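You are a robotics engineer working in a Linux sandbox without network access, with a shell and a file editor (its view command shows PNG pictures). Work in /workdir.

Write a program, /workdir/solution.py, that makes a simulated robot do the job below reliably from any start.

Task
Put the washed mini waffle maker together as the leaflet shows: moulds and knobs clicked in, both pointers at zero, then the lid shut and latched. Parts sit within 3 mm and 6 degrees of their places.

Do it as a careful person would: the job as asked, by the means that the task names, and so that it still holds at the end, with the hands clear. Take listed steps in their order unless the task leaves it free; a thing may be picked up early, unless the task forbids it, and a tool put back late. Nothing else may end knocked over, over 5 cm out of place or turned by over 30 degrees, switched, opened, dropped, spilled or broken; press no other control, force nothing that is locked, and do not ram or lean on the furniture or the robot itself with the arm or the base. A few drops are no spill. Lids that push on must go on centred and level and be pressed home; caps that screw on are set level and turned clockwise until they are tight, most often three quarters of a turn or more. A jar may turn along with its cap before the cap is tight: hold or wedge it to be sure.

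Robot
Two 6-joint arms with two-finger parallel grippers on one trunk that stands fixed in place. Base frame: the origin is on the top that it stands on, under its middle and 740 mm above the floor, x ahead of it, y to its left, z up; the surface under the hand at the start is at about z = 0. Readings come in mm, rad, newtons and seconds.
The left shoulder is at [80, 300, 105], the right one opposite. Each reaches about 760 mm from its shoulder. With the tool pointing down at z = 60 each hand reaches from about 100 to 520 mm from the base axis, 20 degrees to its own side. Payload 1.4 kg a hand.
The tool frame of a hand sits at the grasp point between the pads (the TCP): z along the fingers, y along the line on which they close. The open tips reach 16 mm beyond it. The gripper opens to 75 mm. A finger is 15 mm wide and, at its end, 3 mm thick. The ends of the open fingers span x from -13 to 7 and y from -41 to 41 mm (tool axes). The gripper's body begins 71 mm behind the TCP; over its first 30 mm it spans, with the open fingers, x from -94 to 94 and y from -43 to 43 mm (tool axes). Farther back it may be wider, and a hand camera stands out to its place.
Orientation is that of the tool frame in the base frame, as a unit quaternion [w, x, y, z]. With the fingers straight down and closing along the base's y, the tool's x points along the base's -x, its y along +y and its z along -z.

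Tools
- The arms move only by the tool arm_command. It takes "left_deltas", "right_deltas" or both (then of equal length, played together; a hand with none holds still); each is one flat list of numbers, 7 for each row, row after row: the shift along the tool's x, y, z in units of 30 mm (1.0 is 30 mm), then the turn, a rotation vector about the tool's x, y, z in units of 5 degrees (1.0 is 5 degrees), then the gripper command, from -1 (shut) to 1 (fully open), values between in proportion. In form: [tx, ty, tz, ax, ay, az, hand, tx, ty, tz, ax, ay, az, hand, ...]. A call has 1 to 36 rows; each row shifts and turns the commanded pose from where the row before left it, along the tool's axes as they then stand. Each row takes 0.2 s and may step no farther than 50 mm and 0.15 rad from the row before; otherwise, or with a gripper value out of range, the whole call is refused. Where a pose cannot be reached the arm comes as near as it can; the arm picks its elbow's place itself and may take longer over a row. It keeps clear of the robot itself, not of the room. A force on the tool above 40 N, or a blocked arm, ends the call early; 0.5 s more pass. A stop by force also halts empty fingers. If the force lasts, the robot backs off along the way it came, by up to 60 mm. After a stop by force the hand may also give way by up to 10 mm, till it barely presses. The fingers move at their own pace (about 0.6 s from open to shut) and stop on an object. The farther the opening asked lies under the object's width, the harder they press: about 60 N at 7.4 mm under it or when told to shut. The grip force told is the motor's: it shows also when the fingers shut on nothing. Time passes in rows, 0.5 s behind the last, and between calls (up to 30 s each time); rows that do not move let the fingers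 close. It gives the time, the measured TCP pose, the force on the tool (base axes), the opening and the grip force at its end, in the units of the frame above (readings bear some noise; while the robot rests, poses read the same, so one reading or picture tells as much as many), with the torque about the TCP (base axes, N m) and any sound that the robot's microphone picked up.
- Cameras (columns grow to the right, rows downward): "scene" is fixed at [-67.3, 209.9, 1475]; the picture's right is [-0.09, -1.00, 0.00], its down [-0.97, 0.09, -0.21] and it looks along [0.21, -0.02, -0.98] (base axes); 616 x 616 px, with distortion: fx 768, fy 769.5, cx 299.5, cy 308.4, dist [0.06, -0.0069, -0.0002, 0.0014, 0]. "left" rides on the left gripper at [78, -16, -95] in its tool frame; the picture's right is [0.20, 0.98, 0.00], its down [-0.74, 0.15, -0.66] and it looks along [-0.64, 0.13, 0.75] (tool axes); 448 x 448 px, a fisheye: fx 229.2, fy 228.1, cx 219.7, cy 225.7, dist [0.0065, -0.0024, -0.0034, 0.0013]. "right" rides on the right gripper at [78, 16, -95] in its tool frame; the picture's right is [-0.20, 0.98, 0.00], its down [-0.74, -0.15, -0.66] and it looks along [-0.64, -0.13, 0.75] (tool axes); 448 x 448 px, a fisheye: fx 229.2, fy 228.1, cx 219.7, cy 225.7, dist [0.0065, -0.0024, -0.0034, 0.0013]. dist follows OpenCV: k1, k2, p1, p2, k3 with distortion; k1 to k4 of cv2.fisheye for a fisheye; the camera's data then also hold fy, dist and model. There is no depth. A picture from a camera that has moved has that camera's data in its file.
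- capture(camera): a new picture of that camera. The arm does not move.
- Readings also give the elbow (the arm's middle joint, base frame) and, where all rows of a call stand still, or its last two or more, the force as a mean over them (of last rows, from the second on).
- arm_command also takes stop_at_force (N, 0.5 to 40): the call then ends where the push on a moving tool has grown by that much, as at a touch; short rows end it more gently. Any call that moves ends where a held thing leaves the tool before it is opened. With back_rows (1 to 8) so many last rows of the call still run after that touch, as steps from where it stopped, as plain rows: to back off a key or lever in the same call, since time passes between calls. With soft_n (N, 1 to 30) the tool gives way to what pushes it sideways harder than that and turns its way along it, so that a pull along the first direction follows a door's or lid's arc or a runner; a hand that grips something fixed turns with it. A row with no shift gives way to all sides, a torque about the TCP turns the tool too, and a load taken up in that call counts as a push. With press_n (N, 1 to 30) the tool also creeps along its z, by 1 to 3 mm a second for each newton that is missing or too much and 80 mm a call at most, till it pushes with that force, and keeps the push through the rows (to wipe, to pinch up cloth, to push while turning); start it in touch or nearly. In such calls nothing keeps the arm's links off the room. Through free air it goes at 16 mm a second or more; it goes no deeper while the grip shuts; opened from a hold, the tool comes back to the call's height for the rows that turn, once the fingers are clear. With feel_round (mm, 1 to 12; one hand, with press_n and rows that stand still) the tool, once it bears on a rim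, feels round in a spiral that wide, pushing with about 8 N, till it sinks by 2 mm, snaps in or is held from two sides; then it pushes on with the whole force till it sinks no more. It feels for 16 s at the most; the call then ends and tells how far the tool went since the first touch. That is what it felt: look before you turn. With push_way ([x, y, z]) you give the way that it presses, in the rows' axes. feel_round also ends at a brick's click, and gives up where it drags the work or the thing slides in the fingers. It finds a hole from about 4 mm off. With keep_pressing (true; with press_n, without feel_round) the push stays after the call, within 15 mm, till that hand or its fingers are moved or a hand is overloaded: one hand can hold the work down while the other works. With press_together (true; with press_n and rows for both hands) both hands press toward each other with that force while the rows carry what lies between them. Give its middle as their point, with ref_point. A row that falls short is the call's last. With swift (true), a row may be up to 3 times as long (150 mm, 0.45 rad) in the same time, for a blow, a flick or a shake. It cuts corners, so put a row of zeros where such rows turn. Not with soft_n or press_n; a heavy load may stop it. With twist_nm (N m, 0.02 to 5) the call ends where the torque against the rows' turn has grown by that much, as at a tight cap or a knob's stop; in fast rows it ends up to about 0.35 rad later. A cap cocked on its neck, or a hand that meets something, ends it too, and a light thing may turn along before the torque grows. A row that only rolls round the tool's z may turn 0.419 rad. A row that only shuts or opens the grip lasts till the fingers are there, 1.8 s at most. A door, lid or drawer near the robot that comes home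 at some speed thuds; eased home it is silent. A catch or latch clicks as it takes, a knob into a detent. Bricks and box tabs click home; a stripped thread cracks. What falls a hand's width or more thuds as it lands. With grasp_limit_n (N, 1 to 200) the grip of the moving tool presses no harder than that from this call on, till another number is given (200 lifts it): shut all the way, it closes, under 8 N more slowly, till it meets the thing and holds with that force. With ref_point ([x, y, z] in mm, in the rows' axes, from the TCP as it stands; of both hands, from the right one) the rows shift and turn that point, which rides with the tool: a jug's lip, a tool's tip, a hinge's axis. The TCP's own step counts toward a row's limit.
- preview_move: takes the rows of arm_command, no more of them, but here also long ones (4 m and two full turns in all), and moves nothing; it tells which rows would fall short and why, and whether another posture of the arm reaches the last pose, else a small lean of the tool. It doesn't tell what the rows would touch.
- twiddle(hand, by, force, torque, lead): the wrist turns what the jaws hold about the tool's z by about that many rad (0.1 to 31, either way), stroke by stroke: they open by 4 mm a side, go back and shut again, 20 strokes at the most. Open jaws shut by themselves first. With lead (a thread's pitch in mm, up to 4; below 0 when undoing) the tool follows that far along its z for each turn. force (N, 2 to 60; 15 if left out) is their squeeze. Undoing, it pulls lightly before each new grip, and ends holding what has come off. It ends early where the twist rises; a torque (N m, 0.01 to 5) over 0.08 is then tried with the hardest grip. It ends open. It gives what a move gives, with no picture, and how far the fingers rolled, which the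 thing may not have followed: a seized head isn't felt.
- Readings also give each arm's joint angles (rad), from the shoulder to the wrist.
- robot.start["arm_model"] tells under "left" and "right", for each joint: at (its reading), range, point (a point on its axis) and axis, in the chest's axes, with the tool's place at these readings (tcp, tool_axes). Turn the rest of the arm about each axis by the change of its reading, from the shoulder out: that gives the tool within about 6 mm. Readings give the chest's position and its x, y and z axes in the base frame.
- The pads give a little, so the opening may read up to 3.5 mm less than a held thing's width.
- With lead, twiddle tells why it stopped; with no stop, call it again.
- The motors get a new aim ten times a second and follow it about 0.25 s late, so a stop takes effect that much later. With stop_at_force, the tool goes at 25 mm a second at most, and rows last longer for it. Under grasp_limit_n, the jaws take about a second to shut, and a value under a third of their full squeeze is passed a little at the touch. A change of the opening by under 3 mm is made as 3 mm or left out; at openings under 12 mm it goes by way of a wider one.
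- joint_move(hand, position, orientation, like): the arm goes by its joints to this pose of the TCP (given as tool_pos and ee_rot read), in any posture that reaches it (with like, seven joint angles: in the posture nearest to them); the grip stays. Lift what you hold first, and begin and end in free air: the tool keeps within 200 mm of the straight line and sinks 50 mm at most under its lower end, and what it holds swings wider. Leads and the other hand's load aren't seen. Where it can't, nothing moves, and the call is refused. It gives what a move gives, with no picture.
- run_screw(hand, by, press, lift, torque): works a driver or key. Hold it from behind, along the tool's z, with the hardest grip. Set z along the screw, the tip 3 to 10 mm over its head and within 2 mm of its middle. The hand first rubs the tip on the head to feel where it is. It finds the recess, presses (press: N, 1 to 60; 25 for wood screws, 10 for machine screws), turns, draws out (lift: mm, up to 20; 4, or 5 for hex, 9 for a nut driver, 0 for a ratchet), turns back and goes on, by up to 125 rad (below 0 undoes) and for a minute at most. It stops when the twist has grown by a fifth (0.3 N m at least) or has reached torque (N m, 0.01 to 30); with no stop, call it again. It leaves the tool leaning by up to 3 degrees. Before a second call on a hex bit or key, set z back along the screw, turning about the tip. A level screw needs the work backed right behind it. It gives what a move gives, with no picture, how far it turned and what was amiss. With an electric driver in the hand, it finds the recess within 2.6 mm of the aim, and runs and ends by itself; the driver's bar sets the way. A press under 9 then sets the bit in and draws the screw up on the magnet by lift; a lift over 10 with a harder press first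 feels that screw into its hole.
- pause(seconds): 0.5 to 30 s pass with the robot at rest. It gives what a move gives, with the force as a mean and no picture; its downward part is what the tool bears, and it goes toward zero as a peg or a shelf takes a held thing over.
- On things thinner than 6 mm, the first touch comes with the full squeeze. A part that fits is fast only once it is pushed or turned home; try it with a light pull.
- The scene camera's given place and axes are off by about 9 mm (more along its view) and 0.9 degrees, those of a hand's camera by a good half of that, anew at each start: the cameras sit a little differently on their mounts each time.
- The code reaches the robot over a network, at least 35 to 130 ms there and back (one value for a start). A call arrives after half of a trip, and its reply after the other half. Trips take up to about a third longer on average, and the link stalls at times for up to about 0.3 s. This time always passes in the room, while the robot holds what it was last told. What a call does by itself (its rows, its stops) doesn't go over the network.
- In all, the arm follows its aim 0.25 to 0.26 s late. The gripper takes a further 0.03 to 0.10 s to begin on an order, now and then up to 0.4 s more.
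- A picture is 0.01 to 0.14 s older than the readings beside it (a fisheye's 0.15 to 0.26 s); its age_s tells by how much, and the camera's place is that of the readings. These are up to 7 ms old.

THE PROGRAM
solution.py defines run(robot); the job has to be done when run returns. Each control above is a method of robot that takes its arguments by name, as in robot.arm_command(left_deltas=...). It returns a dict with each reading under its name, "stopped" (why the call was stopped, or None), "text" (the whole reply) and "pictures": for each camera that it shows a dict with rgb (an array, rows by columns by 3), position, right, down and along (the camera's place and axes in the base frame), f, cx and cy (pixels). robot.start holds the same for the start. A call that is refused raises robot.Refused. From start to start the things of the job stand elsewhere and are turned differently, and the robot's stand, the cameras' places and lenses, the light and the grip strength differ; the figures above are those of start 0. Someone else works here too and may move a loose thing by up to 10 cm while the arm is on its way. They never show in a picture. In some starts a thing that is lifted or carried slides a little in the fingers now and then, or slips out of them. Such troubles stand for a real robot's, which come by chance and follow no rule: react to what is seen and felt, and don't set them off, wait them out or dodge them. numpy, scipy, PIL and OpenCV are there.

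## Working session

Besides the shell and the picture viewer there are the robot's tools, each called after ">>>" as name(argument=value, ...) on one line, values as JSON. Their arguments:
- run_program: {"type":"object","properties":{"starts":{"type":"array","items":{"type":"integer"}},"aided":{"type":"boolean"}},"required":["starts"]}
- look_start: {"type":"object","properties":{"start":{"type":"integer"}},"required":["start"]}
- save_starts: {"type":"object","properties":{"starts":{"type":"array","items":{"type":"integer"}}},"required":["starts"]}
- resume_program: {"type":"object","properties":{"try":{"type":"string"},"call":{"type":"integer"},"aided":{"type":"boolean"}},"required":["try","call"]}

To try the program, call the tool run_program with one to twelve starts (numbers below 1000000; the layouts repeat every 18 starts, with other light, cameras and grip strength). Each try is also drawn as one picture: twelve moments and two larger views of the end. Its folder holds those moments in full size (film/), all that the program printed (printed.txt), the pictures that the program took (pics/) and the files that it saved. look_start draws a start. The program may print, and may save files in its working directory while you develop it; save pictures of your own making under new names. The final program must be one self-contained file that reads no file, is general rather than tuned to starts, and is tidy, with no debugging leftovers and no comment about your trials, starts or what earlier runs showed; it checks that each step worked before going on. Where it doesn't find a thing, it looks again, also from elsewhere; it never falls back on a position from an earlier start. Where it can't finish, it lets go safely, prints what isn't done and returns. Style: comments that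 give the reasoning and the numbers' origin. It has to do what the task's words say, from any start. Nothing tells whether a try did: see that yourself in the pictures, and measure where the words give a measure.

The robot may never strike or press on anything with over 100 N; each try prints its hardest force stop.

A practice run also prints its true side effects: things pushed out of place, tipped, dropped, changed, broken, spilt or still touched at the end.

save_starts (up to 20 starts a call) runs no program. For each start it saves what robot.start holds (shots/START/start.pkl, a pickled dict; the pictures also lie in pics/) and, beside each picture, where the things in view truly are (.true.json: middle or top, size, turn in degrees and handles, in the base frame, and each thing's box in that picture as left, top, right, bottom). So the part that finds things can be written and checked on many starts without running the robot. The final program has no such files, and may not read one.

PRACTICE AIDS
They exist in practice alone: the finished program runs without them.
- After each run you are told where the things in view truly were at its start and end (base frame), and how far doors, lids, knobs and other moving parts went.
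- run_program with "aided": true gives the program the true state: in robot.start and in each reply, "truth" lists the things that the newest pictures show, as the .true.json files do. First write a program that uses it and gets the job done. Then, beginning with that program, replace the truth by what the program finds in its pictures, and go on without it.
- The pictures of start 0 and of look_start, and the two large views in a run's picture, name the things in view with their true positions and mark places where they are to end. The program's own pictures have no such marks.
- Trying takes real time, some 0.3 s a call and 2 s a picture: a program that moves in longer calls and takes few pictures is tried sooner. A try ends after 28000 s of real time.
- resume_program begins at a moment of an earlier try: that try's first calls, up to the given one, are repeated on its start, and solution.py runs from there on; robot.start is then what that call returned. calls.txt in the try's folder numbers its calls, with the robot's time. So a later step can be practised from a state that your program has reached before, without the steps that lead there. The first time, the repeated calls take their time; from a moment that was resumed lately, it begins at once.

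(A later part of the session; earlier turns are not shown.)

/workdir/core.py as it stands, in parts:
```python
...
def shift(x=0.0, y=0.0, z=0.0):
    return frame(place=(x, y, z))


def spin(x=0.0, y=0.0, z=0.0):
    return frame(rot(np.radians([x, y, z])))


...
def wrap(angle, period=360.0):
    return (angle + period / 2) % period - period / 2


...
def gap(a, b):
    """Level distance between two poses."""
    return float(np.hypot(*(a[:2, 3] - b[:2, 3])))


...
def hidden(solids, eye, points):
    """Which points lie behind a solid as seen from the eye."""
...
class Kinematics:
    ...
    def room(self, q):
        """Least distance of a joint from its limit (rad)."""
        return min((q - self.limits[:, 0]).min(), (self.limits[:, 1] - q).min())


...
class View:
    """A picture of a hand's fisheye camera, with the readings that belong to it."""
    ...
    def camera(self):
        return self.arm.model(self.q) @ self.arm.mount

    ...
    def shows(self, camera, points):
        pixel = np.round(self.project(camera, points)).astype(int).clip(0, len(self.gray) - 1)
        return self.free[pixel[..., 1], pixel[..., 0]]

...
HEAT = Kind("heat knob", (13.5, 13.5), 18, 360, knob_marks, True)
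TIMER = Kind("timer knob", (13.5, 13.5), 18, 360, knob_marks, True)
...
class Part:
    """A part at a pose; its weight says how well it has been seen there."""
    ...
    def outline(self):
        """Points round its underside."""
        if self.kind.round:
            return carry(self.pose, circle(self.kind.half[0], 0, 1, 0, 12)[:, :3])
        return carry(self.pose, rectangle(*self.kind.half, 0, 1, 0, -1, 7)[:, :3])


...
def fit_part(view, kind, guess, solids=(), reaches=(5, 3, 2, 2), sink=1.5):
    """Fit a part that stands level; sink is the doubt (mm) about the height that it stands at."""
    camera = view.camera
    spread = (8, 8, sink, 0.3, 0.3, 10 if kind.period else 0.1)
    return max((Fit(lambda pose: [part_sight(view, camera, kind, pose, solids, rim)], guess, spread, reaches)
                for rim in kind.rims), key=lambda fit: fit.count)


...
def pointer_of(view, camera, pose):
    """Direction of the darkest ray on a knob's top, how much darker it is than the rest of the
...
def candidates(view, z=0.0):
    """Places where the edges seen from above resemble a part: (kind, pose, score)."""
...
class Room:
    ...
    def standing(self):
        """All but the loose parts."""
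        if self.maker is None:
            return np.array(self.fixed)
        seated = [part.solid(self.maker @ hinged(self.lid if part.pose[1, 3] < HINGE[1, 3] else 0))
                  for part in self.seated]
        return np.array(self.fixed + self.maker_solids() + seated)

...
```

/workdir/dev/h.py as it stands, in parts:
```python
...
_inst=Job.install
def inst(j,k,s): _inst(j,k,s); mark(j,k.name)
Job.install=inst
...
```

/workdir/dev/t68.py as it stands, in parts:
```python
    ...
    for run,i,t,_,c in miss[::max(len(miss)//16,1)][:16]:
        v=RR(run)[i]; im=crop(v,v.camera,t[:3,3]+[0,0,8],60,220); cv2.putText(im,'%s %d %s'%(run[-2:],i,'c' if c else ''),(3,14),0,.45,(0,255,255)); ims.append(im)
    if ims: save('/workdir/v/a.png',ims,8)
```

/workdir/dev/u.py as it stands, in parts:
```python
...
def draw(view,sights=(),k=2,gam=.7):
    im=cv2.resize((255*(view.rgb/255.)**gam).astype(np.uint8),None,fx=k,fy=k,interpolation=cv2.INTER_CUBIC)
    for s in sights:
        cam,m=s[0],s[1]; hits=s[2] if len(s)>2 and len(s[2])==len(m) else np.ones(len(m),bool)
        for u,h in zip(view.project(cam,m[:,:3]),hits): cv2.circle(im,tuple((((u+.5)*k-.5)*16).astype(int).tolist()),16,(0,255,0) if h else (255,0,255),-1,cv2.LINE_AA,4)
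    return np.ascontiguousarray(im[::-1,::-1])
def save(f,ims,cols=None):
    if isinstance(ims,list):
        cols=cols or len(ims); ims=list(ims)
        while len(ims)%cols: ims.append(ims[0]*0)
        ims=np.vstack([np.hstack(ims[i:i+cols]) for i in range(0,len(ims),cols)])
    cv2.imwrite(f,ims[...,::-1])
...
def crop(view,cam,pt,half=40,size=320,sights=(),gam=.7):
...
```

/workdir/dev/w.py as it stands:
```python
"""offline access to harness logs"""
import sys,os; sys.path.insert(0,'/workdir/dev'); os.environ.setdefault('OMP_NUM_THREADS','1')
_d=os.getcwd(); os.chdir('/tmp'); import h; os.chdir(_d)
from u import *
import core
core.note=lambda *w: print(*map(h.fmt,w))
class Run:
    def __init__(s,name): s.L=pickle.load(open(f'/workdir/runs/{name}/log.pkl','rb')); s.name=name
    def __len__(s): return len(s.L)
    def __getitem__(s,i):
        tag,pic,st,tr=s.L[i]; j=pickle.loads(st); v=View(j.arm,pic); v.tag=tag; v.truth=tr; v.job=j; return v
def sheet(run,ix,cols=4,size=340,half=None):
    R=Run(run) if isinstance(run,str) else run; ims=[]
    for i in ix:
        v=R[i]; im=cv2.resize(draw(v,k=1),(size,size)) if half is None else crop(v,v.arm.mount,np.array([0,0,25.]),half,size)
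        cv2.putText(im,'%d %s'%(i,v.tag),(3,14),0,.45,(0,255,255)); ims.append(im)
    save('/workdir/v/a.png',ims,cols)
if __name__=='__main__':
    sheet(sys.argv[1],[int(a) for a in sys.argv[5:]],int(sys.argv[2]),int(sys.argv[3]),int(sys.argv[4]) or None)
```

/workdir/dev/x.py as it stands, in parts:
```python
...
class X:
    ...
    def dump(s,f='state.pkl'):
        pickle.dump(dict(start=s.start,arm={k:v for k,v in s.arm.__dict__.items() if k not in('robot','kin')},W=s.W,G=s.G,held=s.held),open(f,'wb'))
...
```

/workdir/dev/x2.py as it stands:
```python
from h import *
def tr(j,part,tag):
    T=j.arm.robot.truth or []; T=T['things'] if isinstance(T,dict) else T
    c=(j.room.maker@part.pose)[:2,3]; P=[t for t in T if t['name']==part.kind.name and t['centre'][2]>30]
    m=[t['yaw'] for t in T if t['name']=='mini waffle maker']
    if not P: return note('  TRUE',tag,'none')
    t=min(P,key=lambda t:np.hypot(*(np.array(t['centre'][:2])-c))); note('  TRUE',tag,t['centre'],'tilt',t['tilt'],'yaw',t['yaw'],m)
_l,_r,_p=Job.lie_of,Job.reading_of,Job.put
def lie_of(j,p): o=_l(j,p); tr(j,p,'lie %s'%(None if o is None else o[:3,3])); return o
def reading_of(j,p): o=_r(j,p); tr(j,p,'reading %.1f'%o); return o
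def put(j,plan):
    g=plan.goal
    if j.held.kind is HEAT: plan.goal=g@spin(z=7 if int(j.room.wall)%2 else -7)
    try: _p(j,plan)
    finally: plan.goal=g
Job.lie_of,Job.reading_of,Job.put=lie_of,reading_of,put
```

>>> run_program(starts=[72,74,78,81,83,86,87], aided=true)

```text
start 72: the program ran to its end; ended at 1233 s after 544 calls; force stops 0; side effects: none; picture: runs/039_start72/film.png
truly, at the start (base frame, mm): mini waffle maker middle [382.0, 513.0, 28.0], turned -92.0 degrees; drip trough middle [260.0, 326.0, 8.0], turned -91.0 degrees; drip trough middle [153.0, 271.0, 8.0], turned -58.0 degrees; corner cup middle [180.0, 443.0, 8.0], turned -62.0 degrees; corner cup middle [256.0, 239.0, 8.0], turned -72.0 degrees; corner cup middle [358.0, 185.0, 8.0], turned -87.0 degrees; corner cup middle [485.0, 183.0, 8.0], turned -100.0 degrees; mini mould middle [132.0, 112.0, 7.0], turned -80.0 degrees; mini mould middle [239.0, 34.0, 7.0], turned -120.0 degrees; mini mould middle [416.0, 185.0, 7.0], turned -95.0 degrees; mini mould middle [339.0, 13.0, 7.0], turned -100.0 degrees; mini mould middle [380.0, 90.0, 7.0], turned -81.0 degrees; mini mould middle [418.0, 4.0, 7.0], turned -90.0 degrees; mini mould middle [532.0, 89.0, 7.0], turned -96.0 degrees; mini mould middle [520.0, 10.0, 7.0], turned -98.0 degrees; heat knob middle [312.0, 207.0, 9.0], turned -92.0 degrees
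truly, at the end (base frame, mm): mini waffle maker middle [382.0, 479.0, 28.0], turned -92.0 degrees; drip trough middle [491.0, 483.0, 44.0], turned -92.0 degrees; drip trough middle [323.0, 490.0, 44.0], turned -92.0 degrees; corner cup middle [493.0, 541.0, 44.0], turned -117.0 degrees; corner cup middle [326.0, 547.0, 44.0], turned -100.0 degrees; corner cup middle [489.0, 426.0, 44.0], turned 91.0 degrees; corner cup middle [321.0, 432.0, 44.0], turned 47.0 degrees; mini mould middle [433.0, 266.0, 43.0], turned -2.0 degrees; mini mould middle [440.0, 450.0, 43.0], turned -92.0 degrees; mini mould middle [443.0, 520.0, 43.0], turned 88.0 degrees; mini mould middle [370.0, 453.0, 43.0], turned -92.0 degrees; mini mould middle [373.0, 523.0, 43.0], turned -92.0 degrees; mini mould middle [436.0, 336.0, 43.0], turned -92.0 degrees; mini mould middle [366.0, 339.0, 43.0], turned -2.0 degrees; mini mould middle [363.0, 269.0, 43.0], turned -92.0 degrees; heat knob middle [279.0, 538.0, 46.0], turned -92.0 degrees
Trying again: the left arm was stopped: stopped in row 13 (left hand): the held thing left the tool; the commanded pose is now the measured one
Trying again: the fingers missed the drip trough
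Traceback (most recent call last):
  File "/workdir/dev/h.py", line 46, in session
    try: body(j)
         ~~~~^^^
  File "/workdir/dev/h.py", line 55, in whole
    if not j.room.lid: j.assemble(); mark(j,'all')
                       ~~~~~~~~~~^^
  File "/workdir/core.py", line 1885, in assemble
    self.install(part.kind, part.pose, part)
    ~~~~~~~~~~~~^^^^^^^^^^^^^^^^^^^^^^^^^^^^
TypeError: inst() takes 3 positional arguments but 4 were given

real 1121 cpu 136 pics 124

start 74: the program ran to its end; ended at 1249 s after 615 calls; force stops 1, the hardest at 40 N; side effects: none; picture: runs/039_start74/film.png
truly, at the start (base frame, mm): mini waffle maker middle [359.0, 398.0, 28.0], turned -81.0 degrees; drip trough middle [169.0, 285.0, 8.0], turned -91.0 degrees; drip trough middle [275.0, 162.0, 8.0], turned -74.0 degrees; corner cup middle [206.0, 182.0, 8.0], turned -66.0 degrees; corner cup middle [123.0, 168.0, 8.0], turned -78.0 degrees; corner cup middle [330.0, 85.0, 8.0], turned -94.0 degrees; corner cup middle [491.0, 65.0, 8.0], turned -102.0 degrees; mini mould middle [140.0, 70.0, 7.0], turned -105.0 degrees; mini mould middle [136.0, -92.0, 7.0], turned -105.0 degrees; mini mould middle [334.0, -15.0, 7.0], turned -93.0 degrees; mini mould middle [249.0, -17.0, 7.0], turned -78.0 degrees; mini mould middle [422.0, 87.0, 7.0], turned -64.0 degrees; mini mould middle [384.0, -99.0, 7.0], turned -103.0 degrees; mini mould middle [567.0, 3.0, 7.0], turned -105.0 degrees; mini mould middle [464.0, -44.0, 7.0], turned -94.0 degrees; heat knob middle [230.0, 94.0, 9.0], turned -95.0 degrees
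truly, at the end (base frame, mm): mini waffle maker middle [370.0, 379.0, 28.0], turned -92.0 degrees; drip trough middle [311.0, 389.0, 44.0], turned 89.0 degrees; drip trough middle [478.0, 384.0, 44.0], turned -92.0 degrees; corner cup middle [309.0, 331.0, 44.0], turned -92.0 degrees; corner cup middle [480.0, 442.0, 44.0], turned -50.0 degrees; corner cup middle [476.0, 326.0, 44.0], turned 9.0 degrees; corner cup middle [312.0, 447.0, 44.0], turned -19.0 degrees; mini mould middle [359.0, 353.0, 43.0], turned -92.0 degrees; mini mould middle [429.0, 350.0, 43.0], turned -2.0 degrees; mini mould middle [361.0, 422.0, 43.0], turned -2.0 degrees; mini mould middle [431.0, 420.0, 43.0], turned -2.0 degrees; mini mould middle [355.0, 239.0, 43.0], turned -2.0 degrees; mini mould middle [425.0, 236.0, 43.0], turned -91.0 degrees; mini mould middle [353.0, 169.0, 43.0], turned -91.0 degrees; mini mould middle [423.0, 166.0, 43.0], turned -92.0 degrees; heat knob middle [266.0, 438.0, 46.0], turned -93.0 degrees
Trying again: the mould has shifted in the fingers
Trying again: the fingers closed to 0.0 mm on the mould
Traceback (most recent call last):
  File "/workdir/dev/h.py", line 46, in session
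    try: body(j)
         ~~~~^^^
  File "/workdir/dev/h.py", line 55, in whole
    if not j.room.lid: j.assemble(); mark(j,'all')
                       ~~~~~~~~~~^^
  File "/workdir/core.py", line 1885, in assemble
    self.install(part.kind, part.pose, part)
    ~~~~~~~~~~~~^^^^^^^^^^^^^^^^^^^^^^^^^^^^
TypeError: inst() takes 3 positional arguments but 4 were given

real 1157 cpu 95 pics 115

start 78: the program ran to its end; ended at 852 s after 346 calls; force stops 1, the hardest at 40 N; side effects: none; picture: runs/039_start78/film.png
truly, at the start (base frame, mm): mini waffle maker middle [382.0, 488.0, 28.0], turned -92.0 degrees; drip trough middle [185.0, 434.0, 8.0], turned -89.0 degrees; drip trough middle [146.0, 312.0, 8.0], turned -88.0 degrees; corner cup middle [226.0, 325.0, 8.0], turned -70.0 degrees; corner cup middle [163.0, 203.0, 8.0], turned -56.0 degrees; corner cup middle [257.0, 243.0, 8.0], turned -62.0 degrees; corner cup middle [485.0, 194.0, 8.0], turned -94.0 degrees; mini mould middle [264.0, 93.0, 7.0], turned -90.0 degrees; mini mould middle [132.0, 120.0, 7.0], turned -101.0 degrees; mini mould middle [409.0, 163.0, 7.0], turned -99.0 degrees; mini mould middle [327.0, 10.0, 7.0], turned -82.0 degrees; mini mould middle [383.0, 86.0, 7.0], turned -94.0 degrees; mini mould middle [415.0, 8.0, 7.0], turned -93.0 degrees; mini mould middle [495.0, 99.0, 7.0], turned -87.0 degrees; mini mould middle [584.0, 63.0, 7.0], turned -76.0 degrees; heat knob middle [229.0, 187.0, 9.0], turned -72.0 degrees
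truly, at the end (base frame, mm): mini waffle maker middle [382.0, 488.0, 28.0], turned -92.0 degrees; drip trough middle [489.0, 494.0, 44.0], turned -92.0 degrees; drip trough middle [125.0, 303.0, 8.0], turned -121.0 degrees; corner cup middle [163.0, 203.0, 8.0], turned -56.0 degrees; corner cup middle [257.0, 243.0, 8.0], turned -62.0 degrees; mini mould middle [370.0, 462.0, 43.0], turned -2.0 degrees; mini mould middle [366.0, 348.0, 43.0], turned -91.0 degrees; mini mould middle [442.0, 530.0, 43.0], turned -2.0 degrees; mini mould middle [372.0, 532.0, 43.0], turned -2.0 degrees; mini mould middle [440.0, 460.0, 43.0], turned -92.0 degrees; mini mould middle [436.0, 346.0, 43.0], turned -92.0 degrees; mini mould middle [434.0, 276.0, 43.0], turned -92.0 degrees; mini mould middle [364.0, 278.0, 43.0], turned -2.0 degrees; heat knob middle [229.0, 187.0, 9.0], turned -72.0 degrees; timer knob middle [279.0, 150.0, 9.0], turned -83.0 degrees; raspberry middle [403.0, -170.0, 14.0], turned 63.0 degrees
Trying again: the arm does not reach (479, 499, 64)
Trying again: the fingers missed the drip trough
Stopped: a drip trough could not be put into its seat
undone ['drip trough (1) not seated', 'corner cup (4) not seated', 'heat knob (1) not seated', 'timer knob (1) not seated', 'lid not shut', 'lid not latched']
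real 788 cpu 114 pics 82

start 81: the program ran to its end; ended at 1220 s after 520 calls; force stops 1, the hardest at 40 N; side effects: none; picture: runs/039_start81/film.png
truly, at the start (base frame, mm): mini waffle maker middle [373.0, 486.0, 28.0], turned -92.0 degrees; drip trough middle [174.0, 448.0, 8.0], turned -115.0 degrees; corner cup middle [212.0, 331.0, 8.0], turned -88.0 degrees; corner cup middle [238.0, 246.0, 8.0], turned -127.0 degrees; corner cup middle [339.0, 144.0, 8.0], turned -96.0 degrees; corner cup middle [498.0, 189.0, 8.0], turned -93.0 degrees; mini mould middle [150.0, 134.0, 7.0], turned -62.0 degrees; mini mould middle [161.0, 19.0, 7.0], turned -66.0 degrees; mini mould middle [276.0, 79.0, 7.0], turned -96.0 degrees; mini mould middle [288.0, 5.0, 7.0], turned -93.0 degrees; mini mould middle [407.0, 139.0, 7.0], turned -116.0 degrees; mini mould middle [399.0, 45.0, 7.0], turned -113.0 degrees; mini mould middle [582.0, 121.0, 7.0], turned -104.0 degrees; mini mould middle [569.0, 28.0, 7.0], turned -120.0 degrees; heat knob middle [183.0, 206.0, 9.0], turned -118.0 degrees; timer knob middle [235.0, 161.0, 9.0], turned -93.0 degrees
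truly, at the end (base frame, mm): mini waffle maker middle [373.0, 486.0, 28.0], turned -92.0 degrees; drip trough middle [482.0, 490.0, 44.0], turned -92.0 degrees; drip trough middle [314.0, 497.0, 44.0], turned 87.0 degrees; corner cup middle [484.0, 548.0, 44.0], turned 71.0 degrees; corner cup middle [316.0, 555.0, 44.0], turned -175.0 degrees; corner cup middle [479.0, 432.0, 44.0], turned -10.0 degrees; corner cup middle [311.0, 439.0, 44.0], turned 100.0 degrees; mini mould middle [423.0, 273.0, 43.0], turned -2.0 degrees; mini mould middle [364.0, 530.0, 43.0], turned -2.0 degrees; mini mould middle [431.0, 457.0, 43.0], turned -92.0 degrees; mini mould middle [361.0, 460.0, 43.0], turned -2.0 degrees; mini mould middle [434.0, 527.0, 43.0], turned -93.0 degrees; mini mould middle [426.0, 343.0, 43.0], turned -92.0 degrees; mini mould middle [356.0, 346.0, 43.0], turned -2.0 degrees; mini mould middle [353.0, 276.0, 43.0], turned -92.0 degrees; heat knob middle [183.0, 206.0, 9.0], turned -118.0 degrees
Trying again: the left arm was stopped: stopped in row 8 (left hand): the held thing left the tool; the commanded pose is now the measured one
Trying again: the drip trough has slipped from the fingers
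Trying again: the left arm was stopped: stopped in row 7 (left hand): the held thing left the tool; the commanded pose is now the measured one
Trying again: the drip trough has slipped from the fingers
Trying again: the corner cup has shifted in the fingers
Stopped: a heat knob could not be put into its seat
undone ['heat knob (1) not seated', 'timer knob (1) not seated', 'lid not shut', 'lid not latched']
real 1073 cpu 143 pics 118

start 83: the program ran to its end; ended at 1513 s after 736 calls; force stops 0; side effects: none; picture: runs/039_start83/film.png
truly, at the start (base frame, mm): mini waffle maker middle [388.0, 477.0, 28.0], turned -92.0 degrees; drip trough middle [202.0, 415.0, 8.0], turned -98.0 degrees; drip trough middle [261.0, 221.0, 8.0], turned -92.0 degrees; corner cup middle [139.0, 417.0, 8.0], turned -118.0 degrees; corner cup middle [175.0, 299.0, 8.0], turned -110.0 degrees; corner cup middle [373.0, 187.0, 8.0], turned -101.0 degrees; corner cup middle [446.0, 165.0, 8.0], turned -111.0 degrees; mini mould middle [208.0, 92.0, 7.0], turned -82.0 degrees; mini mould middle [196.0, 14.0, 7.0], turned -97.0 degrees; mini mould middle [337.0, 77.0, 7.0], turned -99.0 degrees; mini mould middle [333.0, 4.0, 7.0], turned -90.0 degrees; mini mould middle [432.0, 83.0, 7.0], turned -88.0 degrees; mini mould middle [423.0, 7.0, 7.0], turned -91.0 degrees; mini mould middle [625.0, 100.0, 7.0], turned -101.0 degrees; mini mould middle [537.0, 71.0, 7.0], turned -124.0 degrees; heat knob middle [215.0, 184.0, 9.0], turned -100.0 degrees
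truly, at the end (base frame, mm): mini waffle maker middle [364.0, 436.0, 28.0], turned -86.0 degrees; drip trough middle [304.0, 440.0, 44.0], turned -85.0 degrees; drip trough middle [471.0, 453.0, 44.0], turned -86.0 degrees; corner cup middle [475.0, 396.0, 44.0], turned -164.0 degrees; corner cup middle [308.0, 383.0, 44.0], turned 129.0 degrees; corner cup middle [299.0, 498.0, 44.0], turned 155.0 degrees; corner cup middle [446.0, 165.0, 8.0], turned -111.0 degrees; mini mould middle [349.0, 479.0, 43.0], turned 5.0 degrees; mini mould middle [419.0, 484.0, 43.0], turned 4.0 degrees; mini mould middle [425.0, 415.0, 43.0], turned -85.0 degrees; mini mould middle [433.0, 301.0, 43.0], turned 5.0 degrees; mini mould middle [355.0, 409.0, 43.0], turned -85.0 degrees; mini mould middle [439.0, 231.0, 43.0], turned -86.0 degrees; mini mould middle [369.0, 226.0, 43.0], turned -85.0 degrees; mini mould middle [364.0, 296.0, 43.0], turned -85.0 degrees; heat knob middle [215.0, 184.0, 9.0], turned -100.0 degrees
Trying again: the left arm was stopped: stopped in row 8 (left hand): the held thing left the tool; the commanded pose is now the measured one
Trying again: the left arm was stopped: stopped in row 9 (left hand): the held thing left the tool; the commanded pose is now the measured one
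Trying again: the arm does not reach (628, 102, 28)
Trying again: the mould is not seen under the hand
Trying again: the mould is not seen under the hand
Trying again: the mould is not seen under the hand
Trying again: the drip trough is not seen under the hand
Trying again: the drip trough is not seen under the hand
Trying again: the corner cup has shifted in the fingers
Trying again: the fingers missed the corner cup
Trying again: the fingers missed the corner cup
Trying again: the fingers missed the corner cup
Trying again: the fingers missed the corner cup
Trying again: the fingers missed the corner cup
Trying again: the fingers missed the corner cup
Trying again: the fingers missed the corner cup
Stopped: a corner cup could not be put into its seat
undone ['corner cup (1) not seated', 'heat knob (1) not seated', 'timer knob (1) not seated', 'lid not shut', 'lid not latched']
real 1456 cpu 135 pics 130

start 86: the program ran to its end; ended at 1245 s after 540 calls; force stops 2, the hardest at 40 N; side effects: none; picture: runs/039_start86/film.png
truly, at the start (base frame, mm): mini waffle maker middle [391.0, 471.0, 28.0], turned -90.0 degrees; drip trough middle [167.0, 386.0, 8.0], turned -78.0 degrees; drip trough middle [263.0, 252.0, 8.0], turned -81.0 degrees; corner cup middle [221.0, 405.0, 8.0], turned -70.0 degrees; corner cup middle [332.0, 154.0, 8.0], turned -80.0 degrees; corner cup middle [534.0, 141.0, 8.0], turned -106.0 degrees; mini mould middle [142.0, 183.0, 7.0], turned -77.0 degrees; mini mould middle [144.0, 80.0, 7.0], turned -105.0 degrees; mini mould middle [278.0, 80.0, 7.0], turned -91.0 degrees; mini mould middle [305.0, 9.0, 7.0], turned -88.0 degrees; mini mould middle [423.0, 116.0, 7.0], turned -82.0 degrees; mini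 mould middle [421.0, 0.0, 7.0], turned -94.0 degrees; mini mould middle [633.0, 125.0, 7.0], turned -84.0 degrees; mini mould middle [539.0, 4.0, 7.0], turned -85.0 degrees; heat knob middle [227.0, 178.0, 9.0], turned -55.0 degrees; timer knob middle [283.0, 140.0, 9.0], turned -96.0 degrees
truly, at the end (base frame, mm): mini waffle maker middle [391.0, 471.0, 28.0], turned -90.0 degrees; drip trough middle [331.0, 479.0, 44.0], turned 90.0 degrees; drip trough middle [500.0, 479.0, 44.0], turned -90.0 degrees; corner cup middle [331.0, 422.0, 44.0], turned -12.0 degrees; corner cup middle [499.0, 537.0, 44.0], turned -113.0 degrees; corner cup middle [499.0, 421.0, 44.0], turned 8.0 degrees; corner cup middle [332.0, 538.0, 44.0], turned -27.0 degrees; mini mould middle [450.0, 260.0, 43.0], turned -90.0 degrees; mini mould middle [380.0, 444.0, 43.0], turned 0.0 degrees; mini mould middle [450.0, 444.0, 43.0], turned -90.0 degrees; mini mould middle [380.0, 514.0, 43.0], turned 0.0 degrees; mini mould middle [450.0, 514.0, 43.0], turned -90.0 degrees; mini mould middle [450.0, 330.0, 43.0], turned -90.0 degrees; mini mould middle [380.0, 260.0, 43.0], turned 0.0 degrees; mini mould middle [380.0, 330.0, 43.0], turned -90.0 degrees; heat knob middle [285.0, 527.0, 46.0], turned -90.0 degrees
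truly, parts that move: waffle maker lid turns from 0 (shut) to 180 (open) degrees: 180 at the start, 180 to 180 on the way, 180 at the end; lid latch turns from 0 (shut) to 90 (open) degrees: 90 at the start, 90 to 90 on the way, 90 at the end
Trying again: the mould has shifted in the fingers
Trying again: the left arm was stopped: stopped in row 10 (left hand): the held thing left the tool; the commanded pose is now the measured one
Trying again: the corner cup has shifted in the fingers
Traceback (most recent call last):
  File "/workdir/dev/h.py", line 46, in session
    try: body(j)
         ~~~~^^^
  File "/workdir/dev/h.py", line 55, in whole
    if not j.room.lid: j.assemble(); mark(j,'all')
                       ~~~~~~~~~~^^
  File "/workdir/core.py", line 1885, in assemble
    self.install(part.kind, part.pose, part)
    ~~~~~~~~~~~~^^^^^^^^^^^^^^^^^^^^^^^^^^^^
TypeError: inst() takes 3 positional arguments but 4 were given

real 1128 cpu 128 pics 123

start 87: the program ran to its end; ended at 1406 s after 617 calls; force stops 1, the hardest at 40 N; side effects: none; picture: runs/039_start87/film.png
truly, at the start (base frame, mm): mini waffle maker middle [352.0, 510.0, 28.0], turned -84.0 degrees; drip trough middle [168.0, 452.0, 8.0], turned -83.0 degrees; drip trough middle [263.0, 247.0, 8.0], turned -92.0 degrees; corner cup middle [162.0, 310.0, 8.0], turned -57.0 degrees; corner cup middle [326.0, 122.0, 8.0], turned -110.0 degrees; corner cup middle [473.0, 158.0, 8.0], turned -74.0 degrees; mini mould middle [156.0, 132.0, 7.0], turned -91.0 degrees; mini mould middle [216.0, 8.0, 7.0], turned -55.0 degrees; mini mould middle [400.0, 195.0, 7.0], turned -110.0 degrees; mini mould middle [315.0, 41.0, 7.0], turned -99.0 degrees; mini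 mould middle [421.0, 90.0, 7.0], turned -96.0 degrees; mini mould middle [409.0, 3.0, 7.0], turned -81.0 degrees; mini mould middle [509.0, 79.0, 7.0], turned -85.0 degrees; mini mould middle [612.0, 3.0, 7.0], turned -119.0 degrees; heat knob middle [154.0, 250.0, 9.0], turned -119.0 degrees; timer knob middle [251.0, 146.0, 9.0], turned -119.0 degrees
truly, at the end (base frame, mm): mini waffle maker middle [360.0, 477.0, 28.0], turned -92.0 degrees; drip trough middle [301.0, 488.0, 44.0], turned 88.0 degrees; drip trough middle [469.0, 482.0, 44.0], turned -92.0 degrees; corner cup middle [302.0, 545.0, 44.0], turned -174.0 degrees; corner cup middle [471.0, 541.0, 44.0], turned -104.0 degrees; corner cup middle [467.0, 425.0, 44.0], turned -22.0 degrees; corner cup middle [299.0, 429.0, 44.0], turned 69.0 degrees; mini mould middle [348.0, 451.0, 43.0], turned -2.0 degrees; mini mould middle [421.0, 519.0, 43.0], turned -2.0 degrees; mini mould middle [345.0, 337.0, 43.0], turned -92.0 degrees; mini mould middle [418.0, 449.0, 43.0], turned -92.0 degrees; mini mould middle [351.0, 521.0, 43.0], turned -92.0 degrees; mini mould middle [415.0, 335.0, 43.0], turned -1.0 degrees; mini mould middle [412.0, 265.0, 43.0], turned -92.0 degrees; mini mould middle [342.0, 267.0, 43.0], turned -92.0 degrees; heat knob middle [256.0, 536.0, 46.0], turned -92.0 degrees
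Trying again: the left arm was stopped: stopped in row 9 (left hand): the held thing left the tool; the commanded pose is now the measured one
Trying again: the left arm was stopped: stopped in row 7 (left hand): the held thing left the tool; the commanded pose is now the measured one
Trying again: the drip trough has slipped from the fingers
Traceback (most recent call last):
  File "/workdir/dev/h.py", line 46, in session
    try: body(j)
         ~~~~^^^
  File "/workdir/dev/h.py", line 55, in whole
    if not j.room.lid: j.assemble(); mark(j,'all')
                       ~~~~~~~~~~^^
  File "/workdir/core.py", line 1885, in assemble
    self.install(part.kind, part.pose, part)
    ~~~~~~~~~~~~^^^^^^^^^^^^^^^^^^^^^^^^^^^^
TypeError: inst() takes 3 positional arguments but 4 were given

real 1279 cpu 158 pics 134
```

```bash
cd /workdir && sed -i 's/def inst(j,k,s): _inst(j,k,s); mark(j,k.name)/def inst(j,k,*s): _inst(j,k,*s); mark(j,k.name)/' dev/h.py; for s in 72 74 78 81 83 86 87; do echo == $s; grep -E "TRUE|STOP.*force|SOUND" runs/039_start$s/notes.txt | sed -E 's/ +/ /g; s/\.0//g; s/TRUE //; s/\[[0-9]+, [0-9]+, ([0-9]+)\]/z\1/' | awk '/lie/{sub(/ yaw.*/,"")} {printf "%s; ", substr($0,1,90)}'; echo; done
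```

```text
== 72
299 p58 lie [0. 0. 0.] z44 tilt 0; 351 p69 lie [0. 0. 0.] z44 tilt 0; 375 p76 lie [-1.9 1.1 2. ] z46 tilt 11; 392 p79 lie [0. 0. 0.] z44 tilt 0; 410 p84 lie [0. 0. 0.] z44 tilt 0; 429 p89 lie [0. 0. 0.] z44 tilt 0; 452 p94 lie [0. 0. 0.] z44 tilt 0; 476 p100 reading 8.1 z46 tilt 0 yaw -840 [-92]; 490 p102 reading -2 z46 tilt 0 yaw -920 [-92]; 544 p123 reading -1.4 none; 
== 74
235 p46 STOP stopped in row 1 (left hand): the force on the tool passed its limit at 40 N ; 338 p63 lie [0. 0. 0.] z44 tilt 0; 374 p70 lie [0. 0. 0.] z44 tilt 0; 392 p75 lie [0. 0. 0.] z44 tilt 0; 417 p83 lie [-5.5 0. 4. ] z47 tilt 18; 434 p85 lie [0. 0. 0.] z44 tilt 0; 461 p90 lie [0. 0. 0.] z44 tilt 0; 555 p101 lie [0. 0. 0.] z44 tilt 0; 580 p107 reading 8 z46 tilt 0 yaw -850 [-92]; 594 p109 reading -0.8 z46 tilt 0 yaw -930 [-92]; 615 p114 reading 0.4 none; 
== 78
142 p34 STOP stopped in row 1 (left hand): the force on the tool passed its limit at 40 N ; 290 p59 lie [0. 0. 0.] z44 tilt 0; 
== 81
143 p34 STOP stopped in row 1 (left hand): the force on the tool passed its limit at 40 N ; 275 p55 lie [0. 0. 0.] z44 tilt 0; 362 p71 lie [0. 0. 0.] z44 tilt 0; 383 p76 lie [0. 0. 0.] z44 tilt 0; 404 p81 lie [0. 0. 0.] z44 tilt 0; 425 p87 lie [0. 0. 0.] z44 tilt 0; 470 p97 lie [-1.1 1.9 2. ] z46 tilt 11; 485 p101 lie [0. 0. 0.] z44 tilt 0; 
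== 83
347 p77 lie [0. 0. 0.] z44 tilt 0; 385 p86 lie [0. 0. 0.] z44 tilt 0; 434 p95 lie [0. 0. 0.] z44 tilt 0; 454 p101 lie [0. 0. 0.] z44 tilt 0; 502 p113 lie [3.2 0. 2. ] z46 tilt 11; 516 p115 lie [0. 0. 0.] z44 tilt 0; 
== 86
50 p18 STOP stopped in row 2 (left hand): the force on the tool passed its limit at 40 N (; 217 p47 STOP stopped in row 1 (left hand): the force on the tool passed its limit at 40 N ; 319 p64 lie [0. 0. 0.] z44 tilt 0; 342 p70 lie [0. 0. 0.] z44 tilt 0; 363 p75 lie [0. 0. 0.] z44 tilt 0; 382 p80 lie [0. 0. 0.] z44 tilt 0; 401 p85 lie [0. 0. 0.] z44 tilt 0; 446 p93 lie [0. 0. 0.] z44 tilt 0; 473 p99 reading 8.1 z46 tilt 0 yaw -830 [-90]; 486 p101 reading -0.2 z46 tilt 0 yaw -900 [-90]; 540 p122 reading 0.2 z46 tilt 0 yaw -900 [-90]; 
== 87
107 p25 STOP stopped in row 1 (left hand): the force on the tool passed its limit at 40 N ; 347 p66 lie [0. 0. 0.] z44 tilt 0; 423 p91 lie [0. 0. 0.] z44 tilt 0; 442 p97 lie [0. 0. 0.] z44 tilt 0; 461 p102 lie [0. 0. 0.] z44 tilt 0; 481 p107 lie [0. 0. 0.] z44 tilt 0; 521 p116 lie [-4. 0. 4.] z44 tilt 0; 541 p118 lie [0. 0. 0.] z44 tilt 0; 581 p126 reading -5.7 z46 tilt 0 yaw -980 [-92]; 593 p128 reading 0.7 z46 tilt 0 yaw -920 [-92]; 617 p133 reading 0.5 none; 
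```

```bash
cd /workdir && for s in 74 78 81 86 87; do echo == $s; grep -B3 -A3 -E "STOP.*force" runs/039_start$s/notes.txt | cut -c1-140; done
```

```text
== 74
231 p46   press 12 [ 0.9 -0.5 -0.6  0.3 -0.2  0.1] 0
232 p46   press 20 [ 1.1 -0.4 -1.4 -0.1 -1.   0.1] 0
233 p46   press 25 [ 1.1 -0.3 -3.2  0.1 -1.8 -0. ] 1
235 p46   STOP stopped in row 1 (left hand): the force on the tool passed its limit at 40 N (the readings are from after the stop); the
235 p46   TEXT arm_command stopped in row 1 (left hand): the force on the tool passed its limit at 40 N (the readings are from after the sto
239 p46 STATE mould t 512.40
241 p47 drag [-28.6 -28.    0. ]
== 78
138 p34   press 12 [ 0.7 -0.1  0.   0.2 -0.2  0.2] 0
139 p34   press 20 [ 1.2  0.1 -1.3  0.3 -0.7  0.1] 0
140 p34   press 25 [ 1.6 -0.1 -3.1  0.3 -1.4  0.2] 1
142 p34   STOP stopped in row 1 (left hand): the force on the tool passed its limit at 40 N (the readings are from after the stop); the
142 p34   TEXT arm_command stopped in row 1 (left hand): the force on the tool passed its limit at 40 N (the readings are from after the sto
146 p34 STATE mould t 340.30
148 p35   hint mould 0.03 4 2.07
== 81
139 p34   press 12 [ 0.2 -0.5  0.1  0.2 -0.1 -0. ] 0
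140 p34   press 20 [ 0.5 -0.3 -1.   0.3 -0.5  0.1] 0
141 p34   press 25 [ 0.  -0.2 -2.6  0.4 -0.9  0.1] 1
143 p34   STOP stopped in row 1 (left hand): the force on the tool passed its limit at 40 N (the readings are from after the stop); the
143 p34   TEXT arm_command stopped in row 1 (left hand): the force on the tool passed its limit at 40 N (the readings are from after the sto
147 p34 STATE mould t 332.90
149 p35 mould [  35.5 -218.3] from [142.7 132. ] cost 5.13 pitch 5.00
== 86
46 p18   press 12 [-0.3 -0.2  0.6  0.6 -0.5  0.2] 0
47 p18   press 20 [-0.2  0.8 -0.1  1.1 -1.6  0.3] 0
48 p18   press 25 [-0.3  1.3 -2.   1.6 -2.5  0.4] 1
50 p18   STOP stopped in row 2 (left hand): the force on the tool passed its limit at 40 N (the readings are from after the stop); the
50 p18   TEXT arm_command stopped in row 2 (left hand): the force on the tool passed its limit at 40 N (the readings are from after the stop
53 p18 STATE mould t 146.00
55 p19 mould [ 35. -35.] from [282.3  70.4] cost 8.58 pitch 5.00
--
213 p47   press 12 [ 0.2  0.7 -1.2  0.1 -0.5  0.3] 0
214 p47   press 20 [ 0.3  0.9 -2.   0.  -1.4  0.4] 0
215 p47   press 25 [ 1.1  1.3 -3.4  0.2 -2.3  0.4] 1
217 p47   STOP stopped in row 1 (left hand): the force on the tool passed its limit at 40 N (the readings are from after the stop); the
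217 p47   TEXT arm_command stopped in row 1 (left hand): the force on the tool passed its limit at 40 N (the readings are from after the sto
220 p47 STATE mould t 496.20
222 p48 drag [-75.7  48.6   0. ]
== 87
103 p25   press 12 [ 0.2  0.4 -0.7  0.3 -0.4 -0.2] 0
104 p25   press 20 [ 0.3  0.8 -1.3  0.7 -1.3 -0.1] 0
105 p25   press 25 [ 0.3  0.8 -3.   1.1 -2.1 -0.1] 1
107 p25   STOP stopped in row 1 (left hand): the force on the tool passed its limit at 40 N (the readings are from after the stop); the
107 p25   TEXT arm_command stopped in row 1 (left hand): the force on the tool passed its limit at 40 N (the readings are from after the sto
110 p25 STATE mould t 249.90
112 p26 mould [-35.  35.] from [438.   87.7] cost 2.91 pitch 5.00
```

```bash
cd /workdir && echo 78; awk '$1>=290' runs/039_start78/notes.txt | grep -v TEXT | cut -c1-150 | head -30; echo 72; grep -A8 -B1 " hold drip" runs/039_start72/notes.txt | cut -c1-150|head -24; echo 81; awk '$1>=485' runs/039_start81/notes.txt | cut -c1-150 | head; grep -E "\(heat|\(time" runs/039_start81/notes.txt | grep -oE "\((heat|time)[^)]*\)"; echo 83;  awk '$1>=516' runs/039_start83/notes.txt | cut -c1-150 | head -20
```

```text
78
290 p59   maker 0.87 311 [ 0.9  0.2  1.7 -0.3 -0.6  0. ] [0.1 0.1 0.2]
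290 p59   lie 1.00 0.73 0.40 [7. 0. 4.]
290 p59   TRUE lie [0. 0. 0.] [489.0, 494.0, 44.0] tilt 0 yaw -92.00 [-92.0]
290 p59 STATE drip trough t 650.50
292 p60 hold drip trough [131.8 316.5] 52.94 [ 15.2  27.4 -56.6]
295 p61   refit 0.83 30 [ 1.2  1.2 -0.7 -0.   0.  -1. ]
298 p61   gripped 0.00
298 p61 TROUBLE the fingers missed the drip trough
304 p62   hint drip trough 0.11 4 0.11
306 p63   hint drip trough 0.10 4 3.72
309 p64   hint drip trough 0.10 5 1.41
72
299 p58 STATE drip trough t 638.40
301 p59 hold drip trough [140.2 268.7] 46.77 [-23.6  29.2 113.3]
303 p60   refit 0.94 34 [ 0.6 -0.9  0.8  0.   0.   0. ]
306 p60   gripped 0.40
306 p60 TROUBLE the fingers missed the drip trough
312 p61 hold drip trough [142.3 287. ] 41.77 [-21.   30.  105.6]
314 p62   refit 0.97 35 [ 0.3 -0.4 -0.3  0.   0.  -0.2]
317 p62   gripped 21.10
317 p62 set down at [264.5  73.1]
322 p62   set [ 1.9 -2.4 -1.1]
330 p63   hint drip trough 0.33 17 3.50
332 p64   hint drip trough 0.28 11 1.64
335 p65 drip trough [-84.   0.] from [293.6 101. ] cost 2.12 pitch 5.00
337 p66   refit 0.67 34 [-0.4 -1.1 -0.5  0.  -0.  -1.4]
81
485 p101   maker 0.69 470 [-2.1 -0.6 -0.3  0.1 -0.2 -0. ] [0.2 0.1 0.1]
485 p101   lie 1.00 0.38 0.41 [-2.7  4.8  4. ]
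485 p101   TRUE lie [0. 0. 0.] [484.0, 548.0, 44.0] tilt 0 yaw 71.00 [-92.0]
485 p101 STATE corner cup t 1093.00
(heat 176.00 204.00 1.80)
(time 228.00 159.00 1.50)
83
516 p115   maker 0.83 283 [-0.3 -0.   0.1 -0.3 -0.6  0. ] [0.1 0.1 0.2]
516 p115   lie 1.00 0.72 0.54 [ 1.6 -2.8  2. ]
516 p115   TRUE lie [0. 0. 0.] [299.0, 498.0, 44.0] tilt 0 yaw 155.00 [-86.0]
516 p115 STATE corner cup t 1134.30
519 p116 drag [-22.3 -33.2   0. ]
519 p116 hold corner cup [451.1 166.7] 38.00 [-2.4  5.7 45. ]
526 p117   refit 0.82 14 [ 0.4 -0.2 -0.   0.   0.   0. ]
533 p117   gripped 0.70
533 p117 TROUBLE the fingers missed the corner cup
551 p118 drag [-22.3 -33.2   0. ]
551 p118 hold corner cup [451.5 166.6] 38.00 [-2.4  5.7 45. ]
557 p119   refit 0.76 13 [ 0.5 -0.4  0.2 -0.   0.  -0. ]
564 p119   gripped 0.00
564 p119 TROUBLE the fingers missed the corner cup
582 p120 drag [-22.3 -33.2   0. ]
582 p120 hold corner cup [452.6 165.9] 38.00 [-2.4  5.7 45. ]
588 p121   refit 0.89 16 [-0.5  0.4  0.4 -0.  -0.  -0. ]
595 p121   gripped 0.00
595 p121 TROUBLE the fingers missed the corner cup
613 p122 drag [-22.3 -33.2   0. ]
```

```bash
cd /workdir/dev && cat > t76.py <<'EOF'
from w import *
ims=[]
for run,ix in (('039_start78',(60,61,62,63)),('039_start83',(116,117)),('039_start72',(60,61))):
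    R=Run(run)
    for i in ix:
        v=R[i]; im=cv2.resize(draw(v,k=1),(336,336)); cv2.putText(im,'%s %d %s'%(run[-2:],i,v.tag),(3,14),0,.45,(0,255,255)); ims.append(im)
save('/workdir/v/a.png',ims,4)
R=Run('039_start81'); print([(i,R.L[i][0]) for i in range(101,len(R))][:6])
EOF
python t76.py
```

```text
[(101, 'close_views<lie_of'), (102, 'inspect<choose'), (103, 'look_from<survey'), (104, 'look_from<survey'), (105, 'look_from<survey'), (106, 'look_from<survey')]
```

View /workdir/v/a.png

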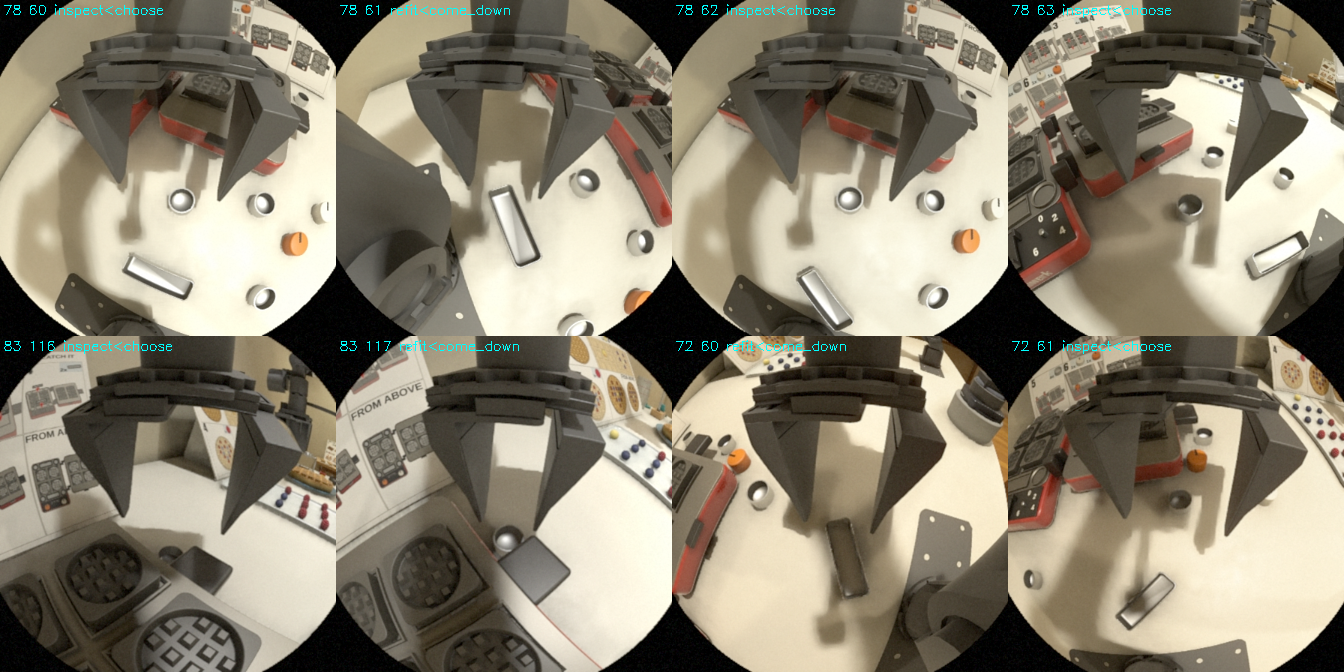

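```bash
cd /workdir/dev && cat > t77.py <<'EOF'
from w import *
core.note=lambda *a:None
R=Run('039_start81'); ims=[]; P=np.array([176,204,0.])
for i in range(len(R)):
    v=R[i]; j=v.job
    if j.room.maker is None and i<10: j2=R[20].job; v=View(j2.arm,R.L[i][1]); v.q=R[i].q; v.width=R[i].width; j=j2
    if not v.shows(v.camera,P[None]+[0,0,18])[0] or gap(shift(*P),v.camera)>170: continue
    c=[(k,p,s) for k,p,s in candidates(v) if k is TIMER and gap(p,shift(*P))<20]
    w=[round(p.weight,1) for p in j.room.loose if p.kind is HEAT]; o=''
    for k,p,s in c[:1]:
        t,d,u=pointer_of(v,v.camera,p); f=fit_part(v,HEAT,p@spin(z=t),sink=3); t2,d2,u2=pointer_of(v,v.camera,f.pose)
        o='sc %.2f dark %.2f unev %.2f | share %.2f n %d t %.0f dark %.2f unev %.2f'%(s,d,u,f.share,f.count,wrap(t2),d2,u2)
    if R.L[i][0][:4] in('insp','look'):
        print(i,R.L[i][0][:12],w,o)
        im=crop(v,v.camera,P+[0,0,9],30,160); cv2.putText(im,str(i),(3,14),0,.45,(0,255,255)); ims.append(im)
save('/workdir/v/a.png',ims[-16:],8)
EOF
python t77.py
```

```text
0 look_from<su [np.float64(1.8)] sc 0.70 dark 0.49 unev 0.04 | share 0.75 n 30 t 0 dark 0.52 unev 0.02
1 look_from<su [np.float64(1.8)] sc 0.68 dark 0.67 unev 0.02 | share 0.69 n 22 t 0 dark 0.67 unev 0.02
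2 look_from<su [np.float64(1.8)] sc 0.67 dark 0.54 unev 0.04 | share 0.84 n 27 t 0 dark 0.55 unev 0.04
3 look_from<su [np.float64(1.8)] sc 0.63 dark 0.46 unev 0.10 | share 0.84 n 31 t 0 dark 0.63 unev 0.11
35 inspect<choo [np.float64(1.8)] sc 0.72 dark 0.83 unev 0.02 | share 0.95 n 36 t 0 dark 0.87 unev 0.01
56 inspect<choo [np.float64(3.1)] sc 0.55 dark 0.78 unev 0.30 | share 0.32 n 12 t 15 dark 0.72 unev 0.26
82 inspect<choo [0.1] sc 0.70 dark 0.56 unev 0.04 | share 0.72 n 23 t 0 dark 0.59 unev 0.02
88 inspect<choo [np.float64(1.0)] sc 0.59 dark 0.68 unev 0.29 | share 0.28 n 11 t 5 dark 0.72 unev 0.26
102 inspect<choo [np.float64(0.3)] sc 0.51 dark 1.31 unev 0.15 | share 0.69 n 22 t 0 dark 1.26 unev 0.13
103 look_from<su [] sc 0.56 dark 0.52 unev 0.02 | share 0.54 n 19 t 0 dark 0.52 unev 0.02
104 look_from<su [] sc 0.69 dark 0.59 unev 0.04 | share 0.56 n 18 t 0 dark 0.66 unev 0.03
105 look_from<su [] sc 0.65 dark 0.38 unev 0.11 | share 0.66 n 21 t 5 dark 0.48 unev 0.06
106 look_from<su [] sc 0.61 dark 0.62 unev 0.07 | share 0.89 n 31 t 0 dark 0.70 unev 0.09
```

View /workdir/v/a.png

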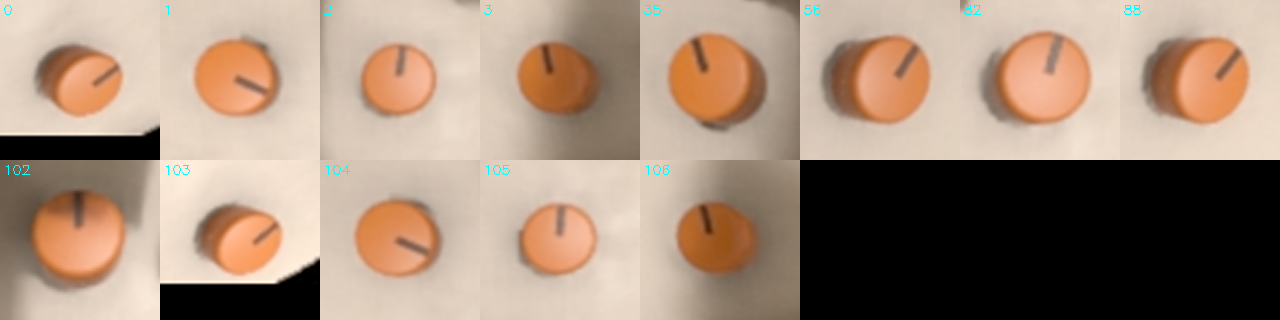

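```bash
cd /workdir/dev && nproc && cat > t78.py <<'EOF'
from w import *
import multiprocessing as mp,glob,re
core.note=lambda *a:None
def work(run):
    R=Run(run); out=[]
    L=[l for l in open(f'/workdir/runs/{run}/notes.txt') if '(heat' in l or '(time' in l]
    if not L: return out
    K={m[0]:np.array([float(m[1]),float(m[2]),0]) for m in sorted(re.findall(r'\((heat|time) (\S+) (\S+) (\S+)\)',L[0]),key=lambda m:float(m[3]))}
    first=int(L[0].split()[1][1:]); j0=R[first+1].job
    for i in range(len(R)):
        if R.L[i][0][:4] not in('insp','look'): continue
        v=R[i]; j=v.job
        if any(p.kind.period==360 for p in j.room.seated): break
        if i<=first: q,w=v.q,v.width; v=View(j0.arm,R.L[i][1]); v.q,v.width=q,w; j=j0
        S=j.room.standing()
        for k,p,s in candidates(v):
            if k is not TIMER or hidden(S,v.camera[:3,3],Part(k,p).outline()+[0,0,15]).mean()>.6: continue
            lab=next((n for n,P in K.items() if gap(p,shift(*P))<12),None)
            if pointer_of(v,v.camera,p)[1]>0.1 or lab: out.append((run,i,lab,p,s))
    return out
if __name__=='__main__':
    runs=[os.path.basename(d) for d in sorted(glob.glob('/workdir/runs/03[789]_*'))]
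    D=sum(mp.Pool(os.cpu_count()).map(work,runs),[]); pickle.dump(D,open('/tmp/knobs.pkl','wb'))
    import collections; print(collections.Counter(d[2] for d in D))
EOF
time python t78.py
```

```text
2
Counter({None: 12741, 'time': 300, 'heat': 295})
real	7m37.785s
user	14m12.679s
sys	0m8.796s
```

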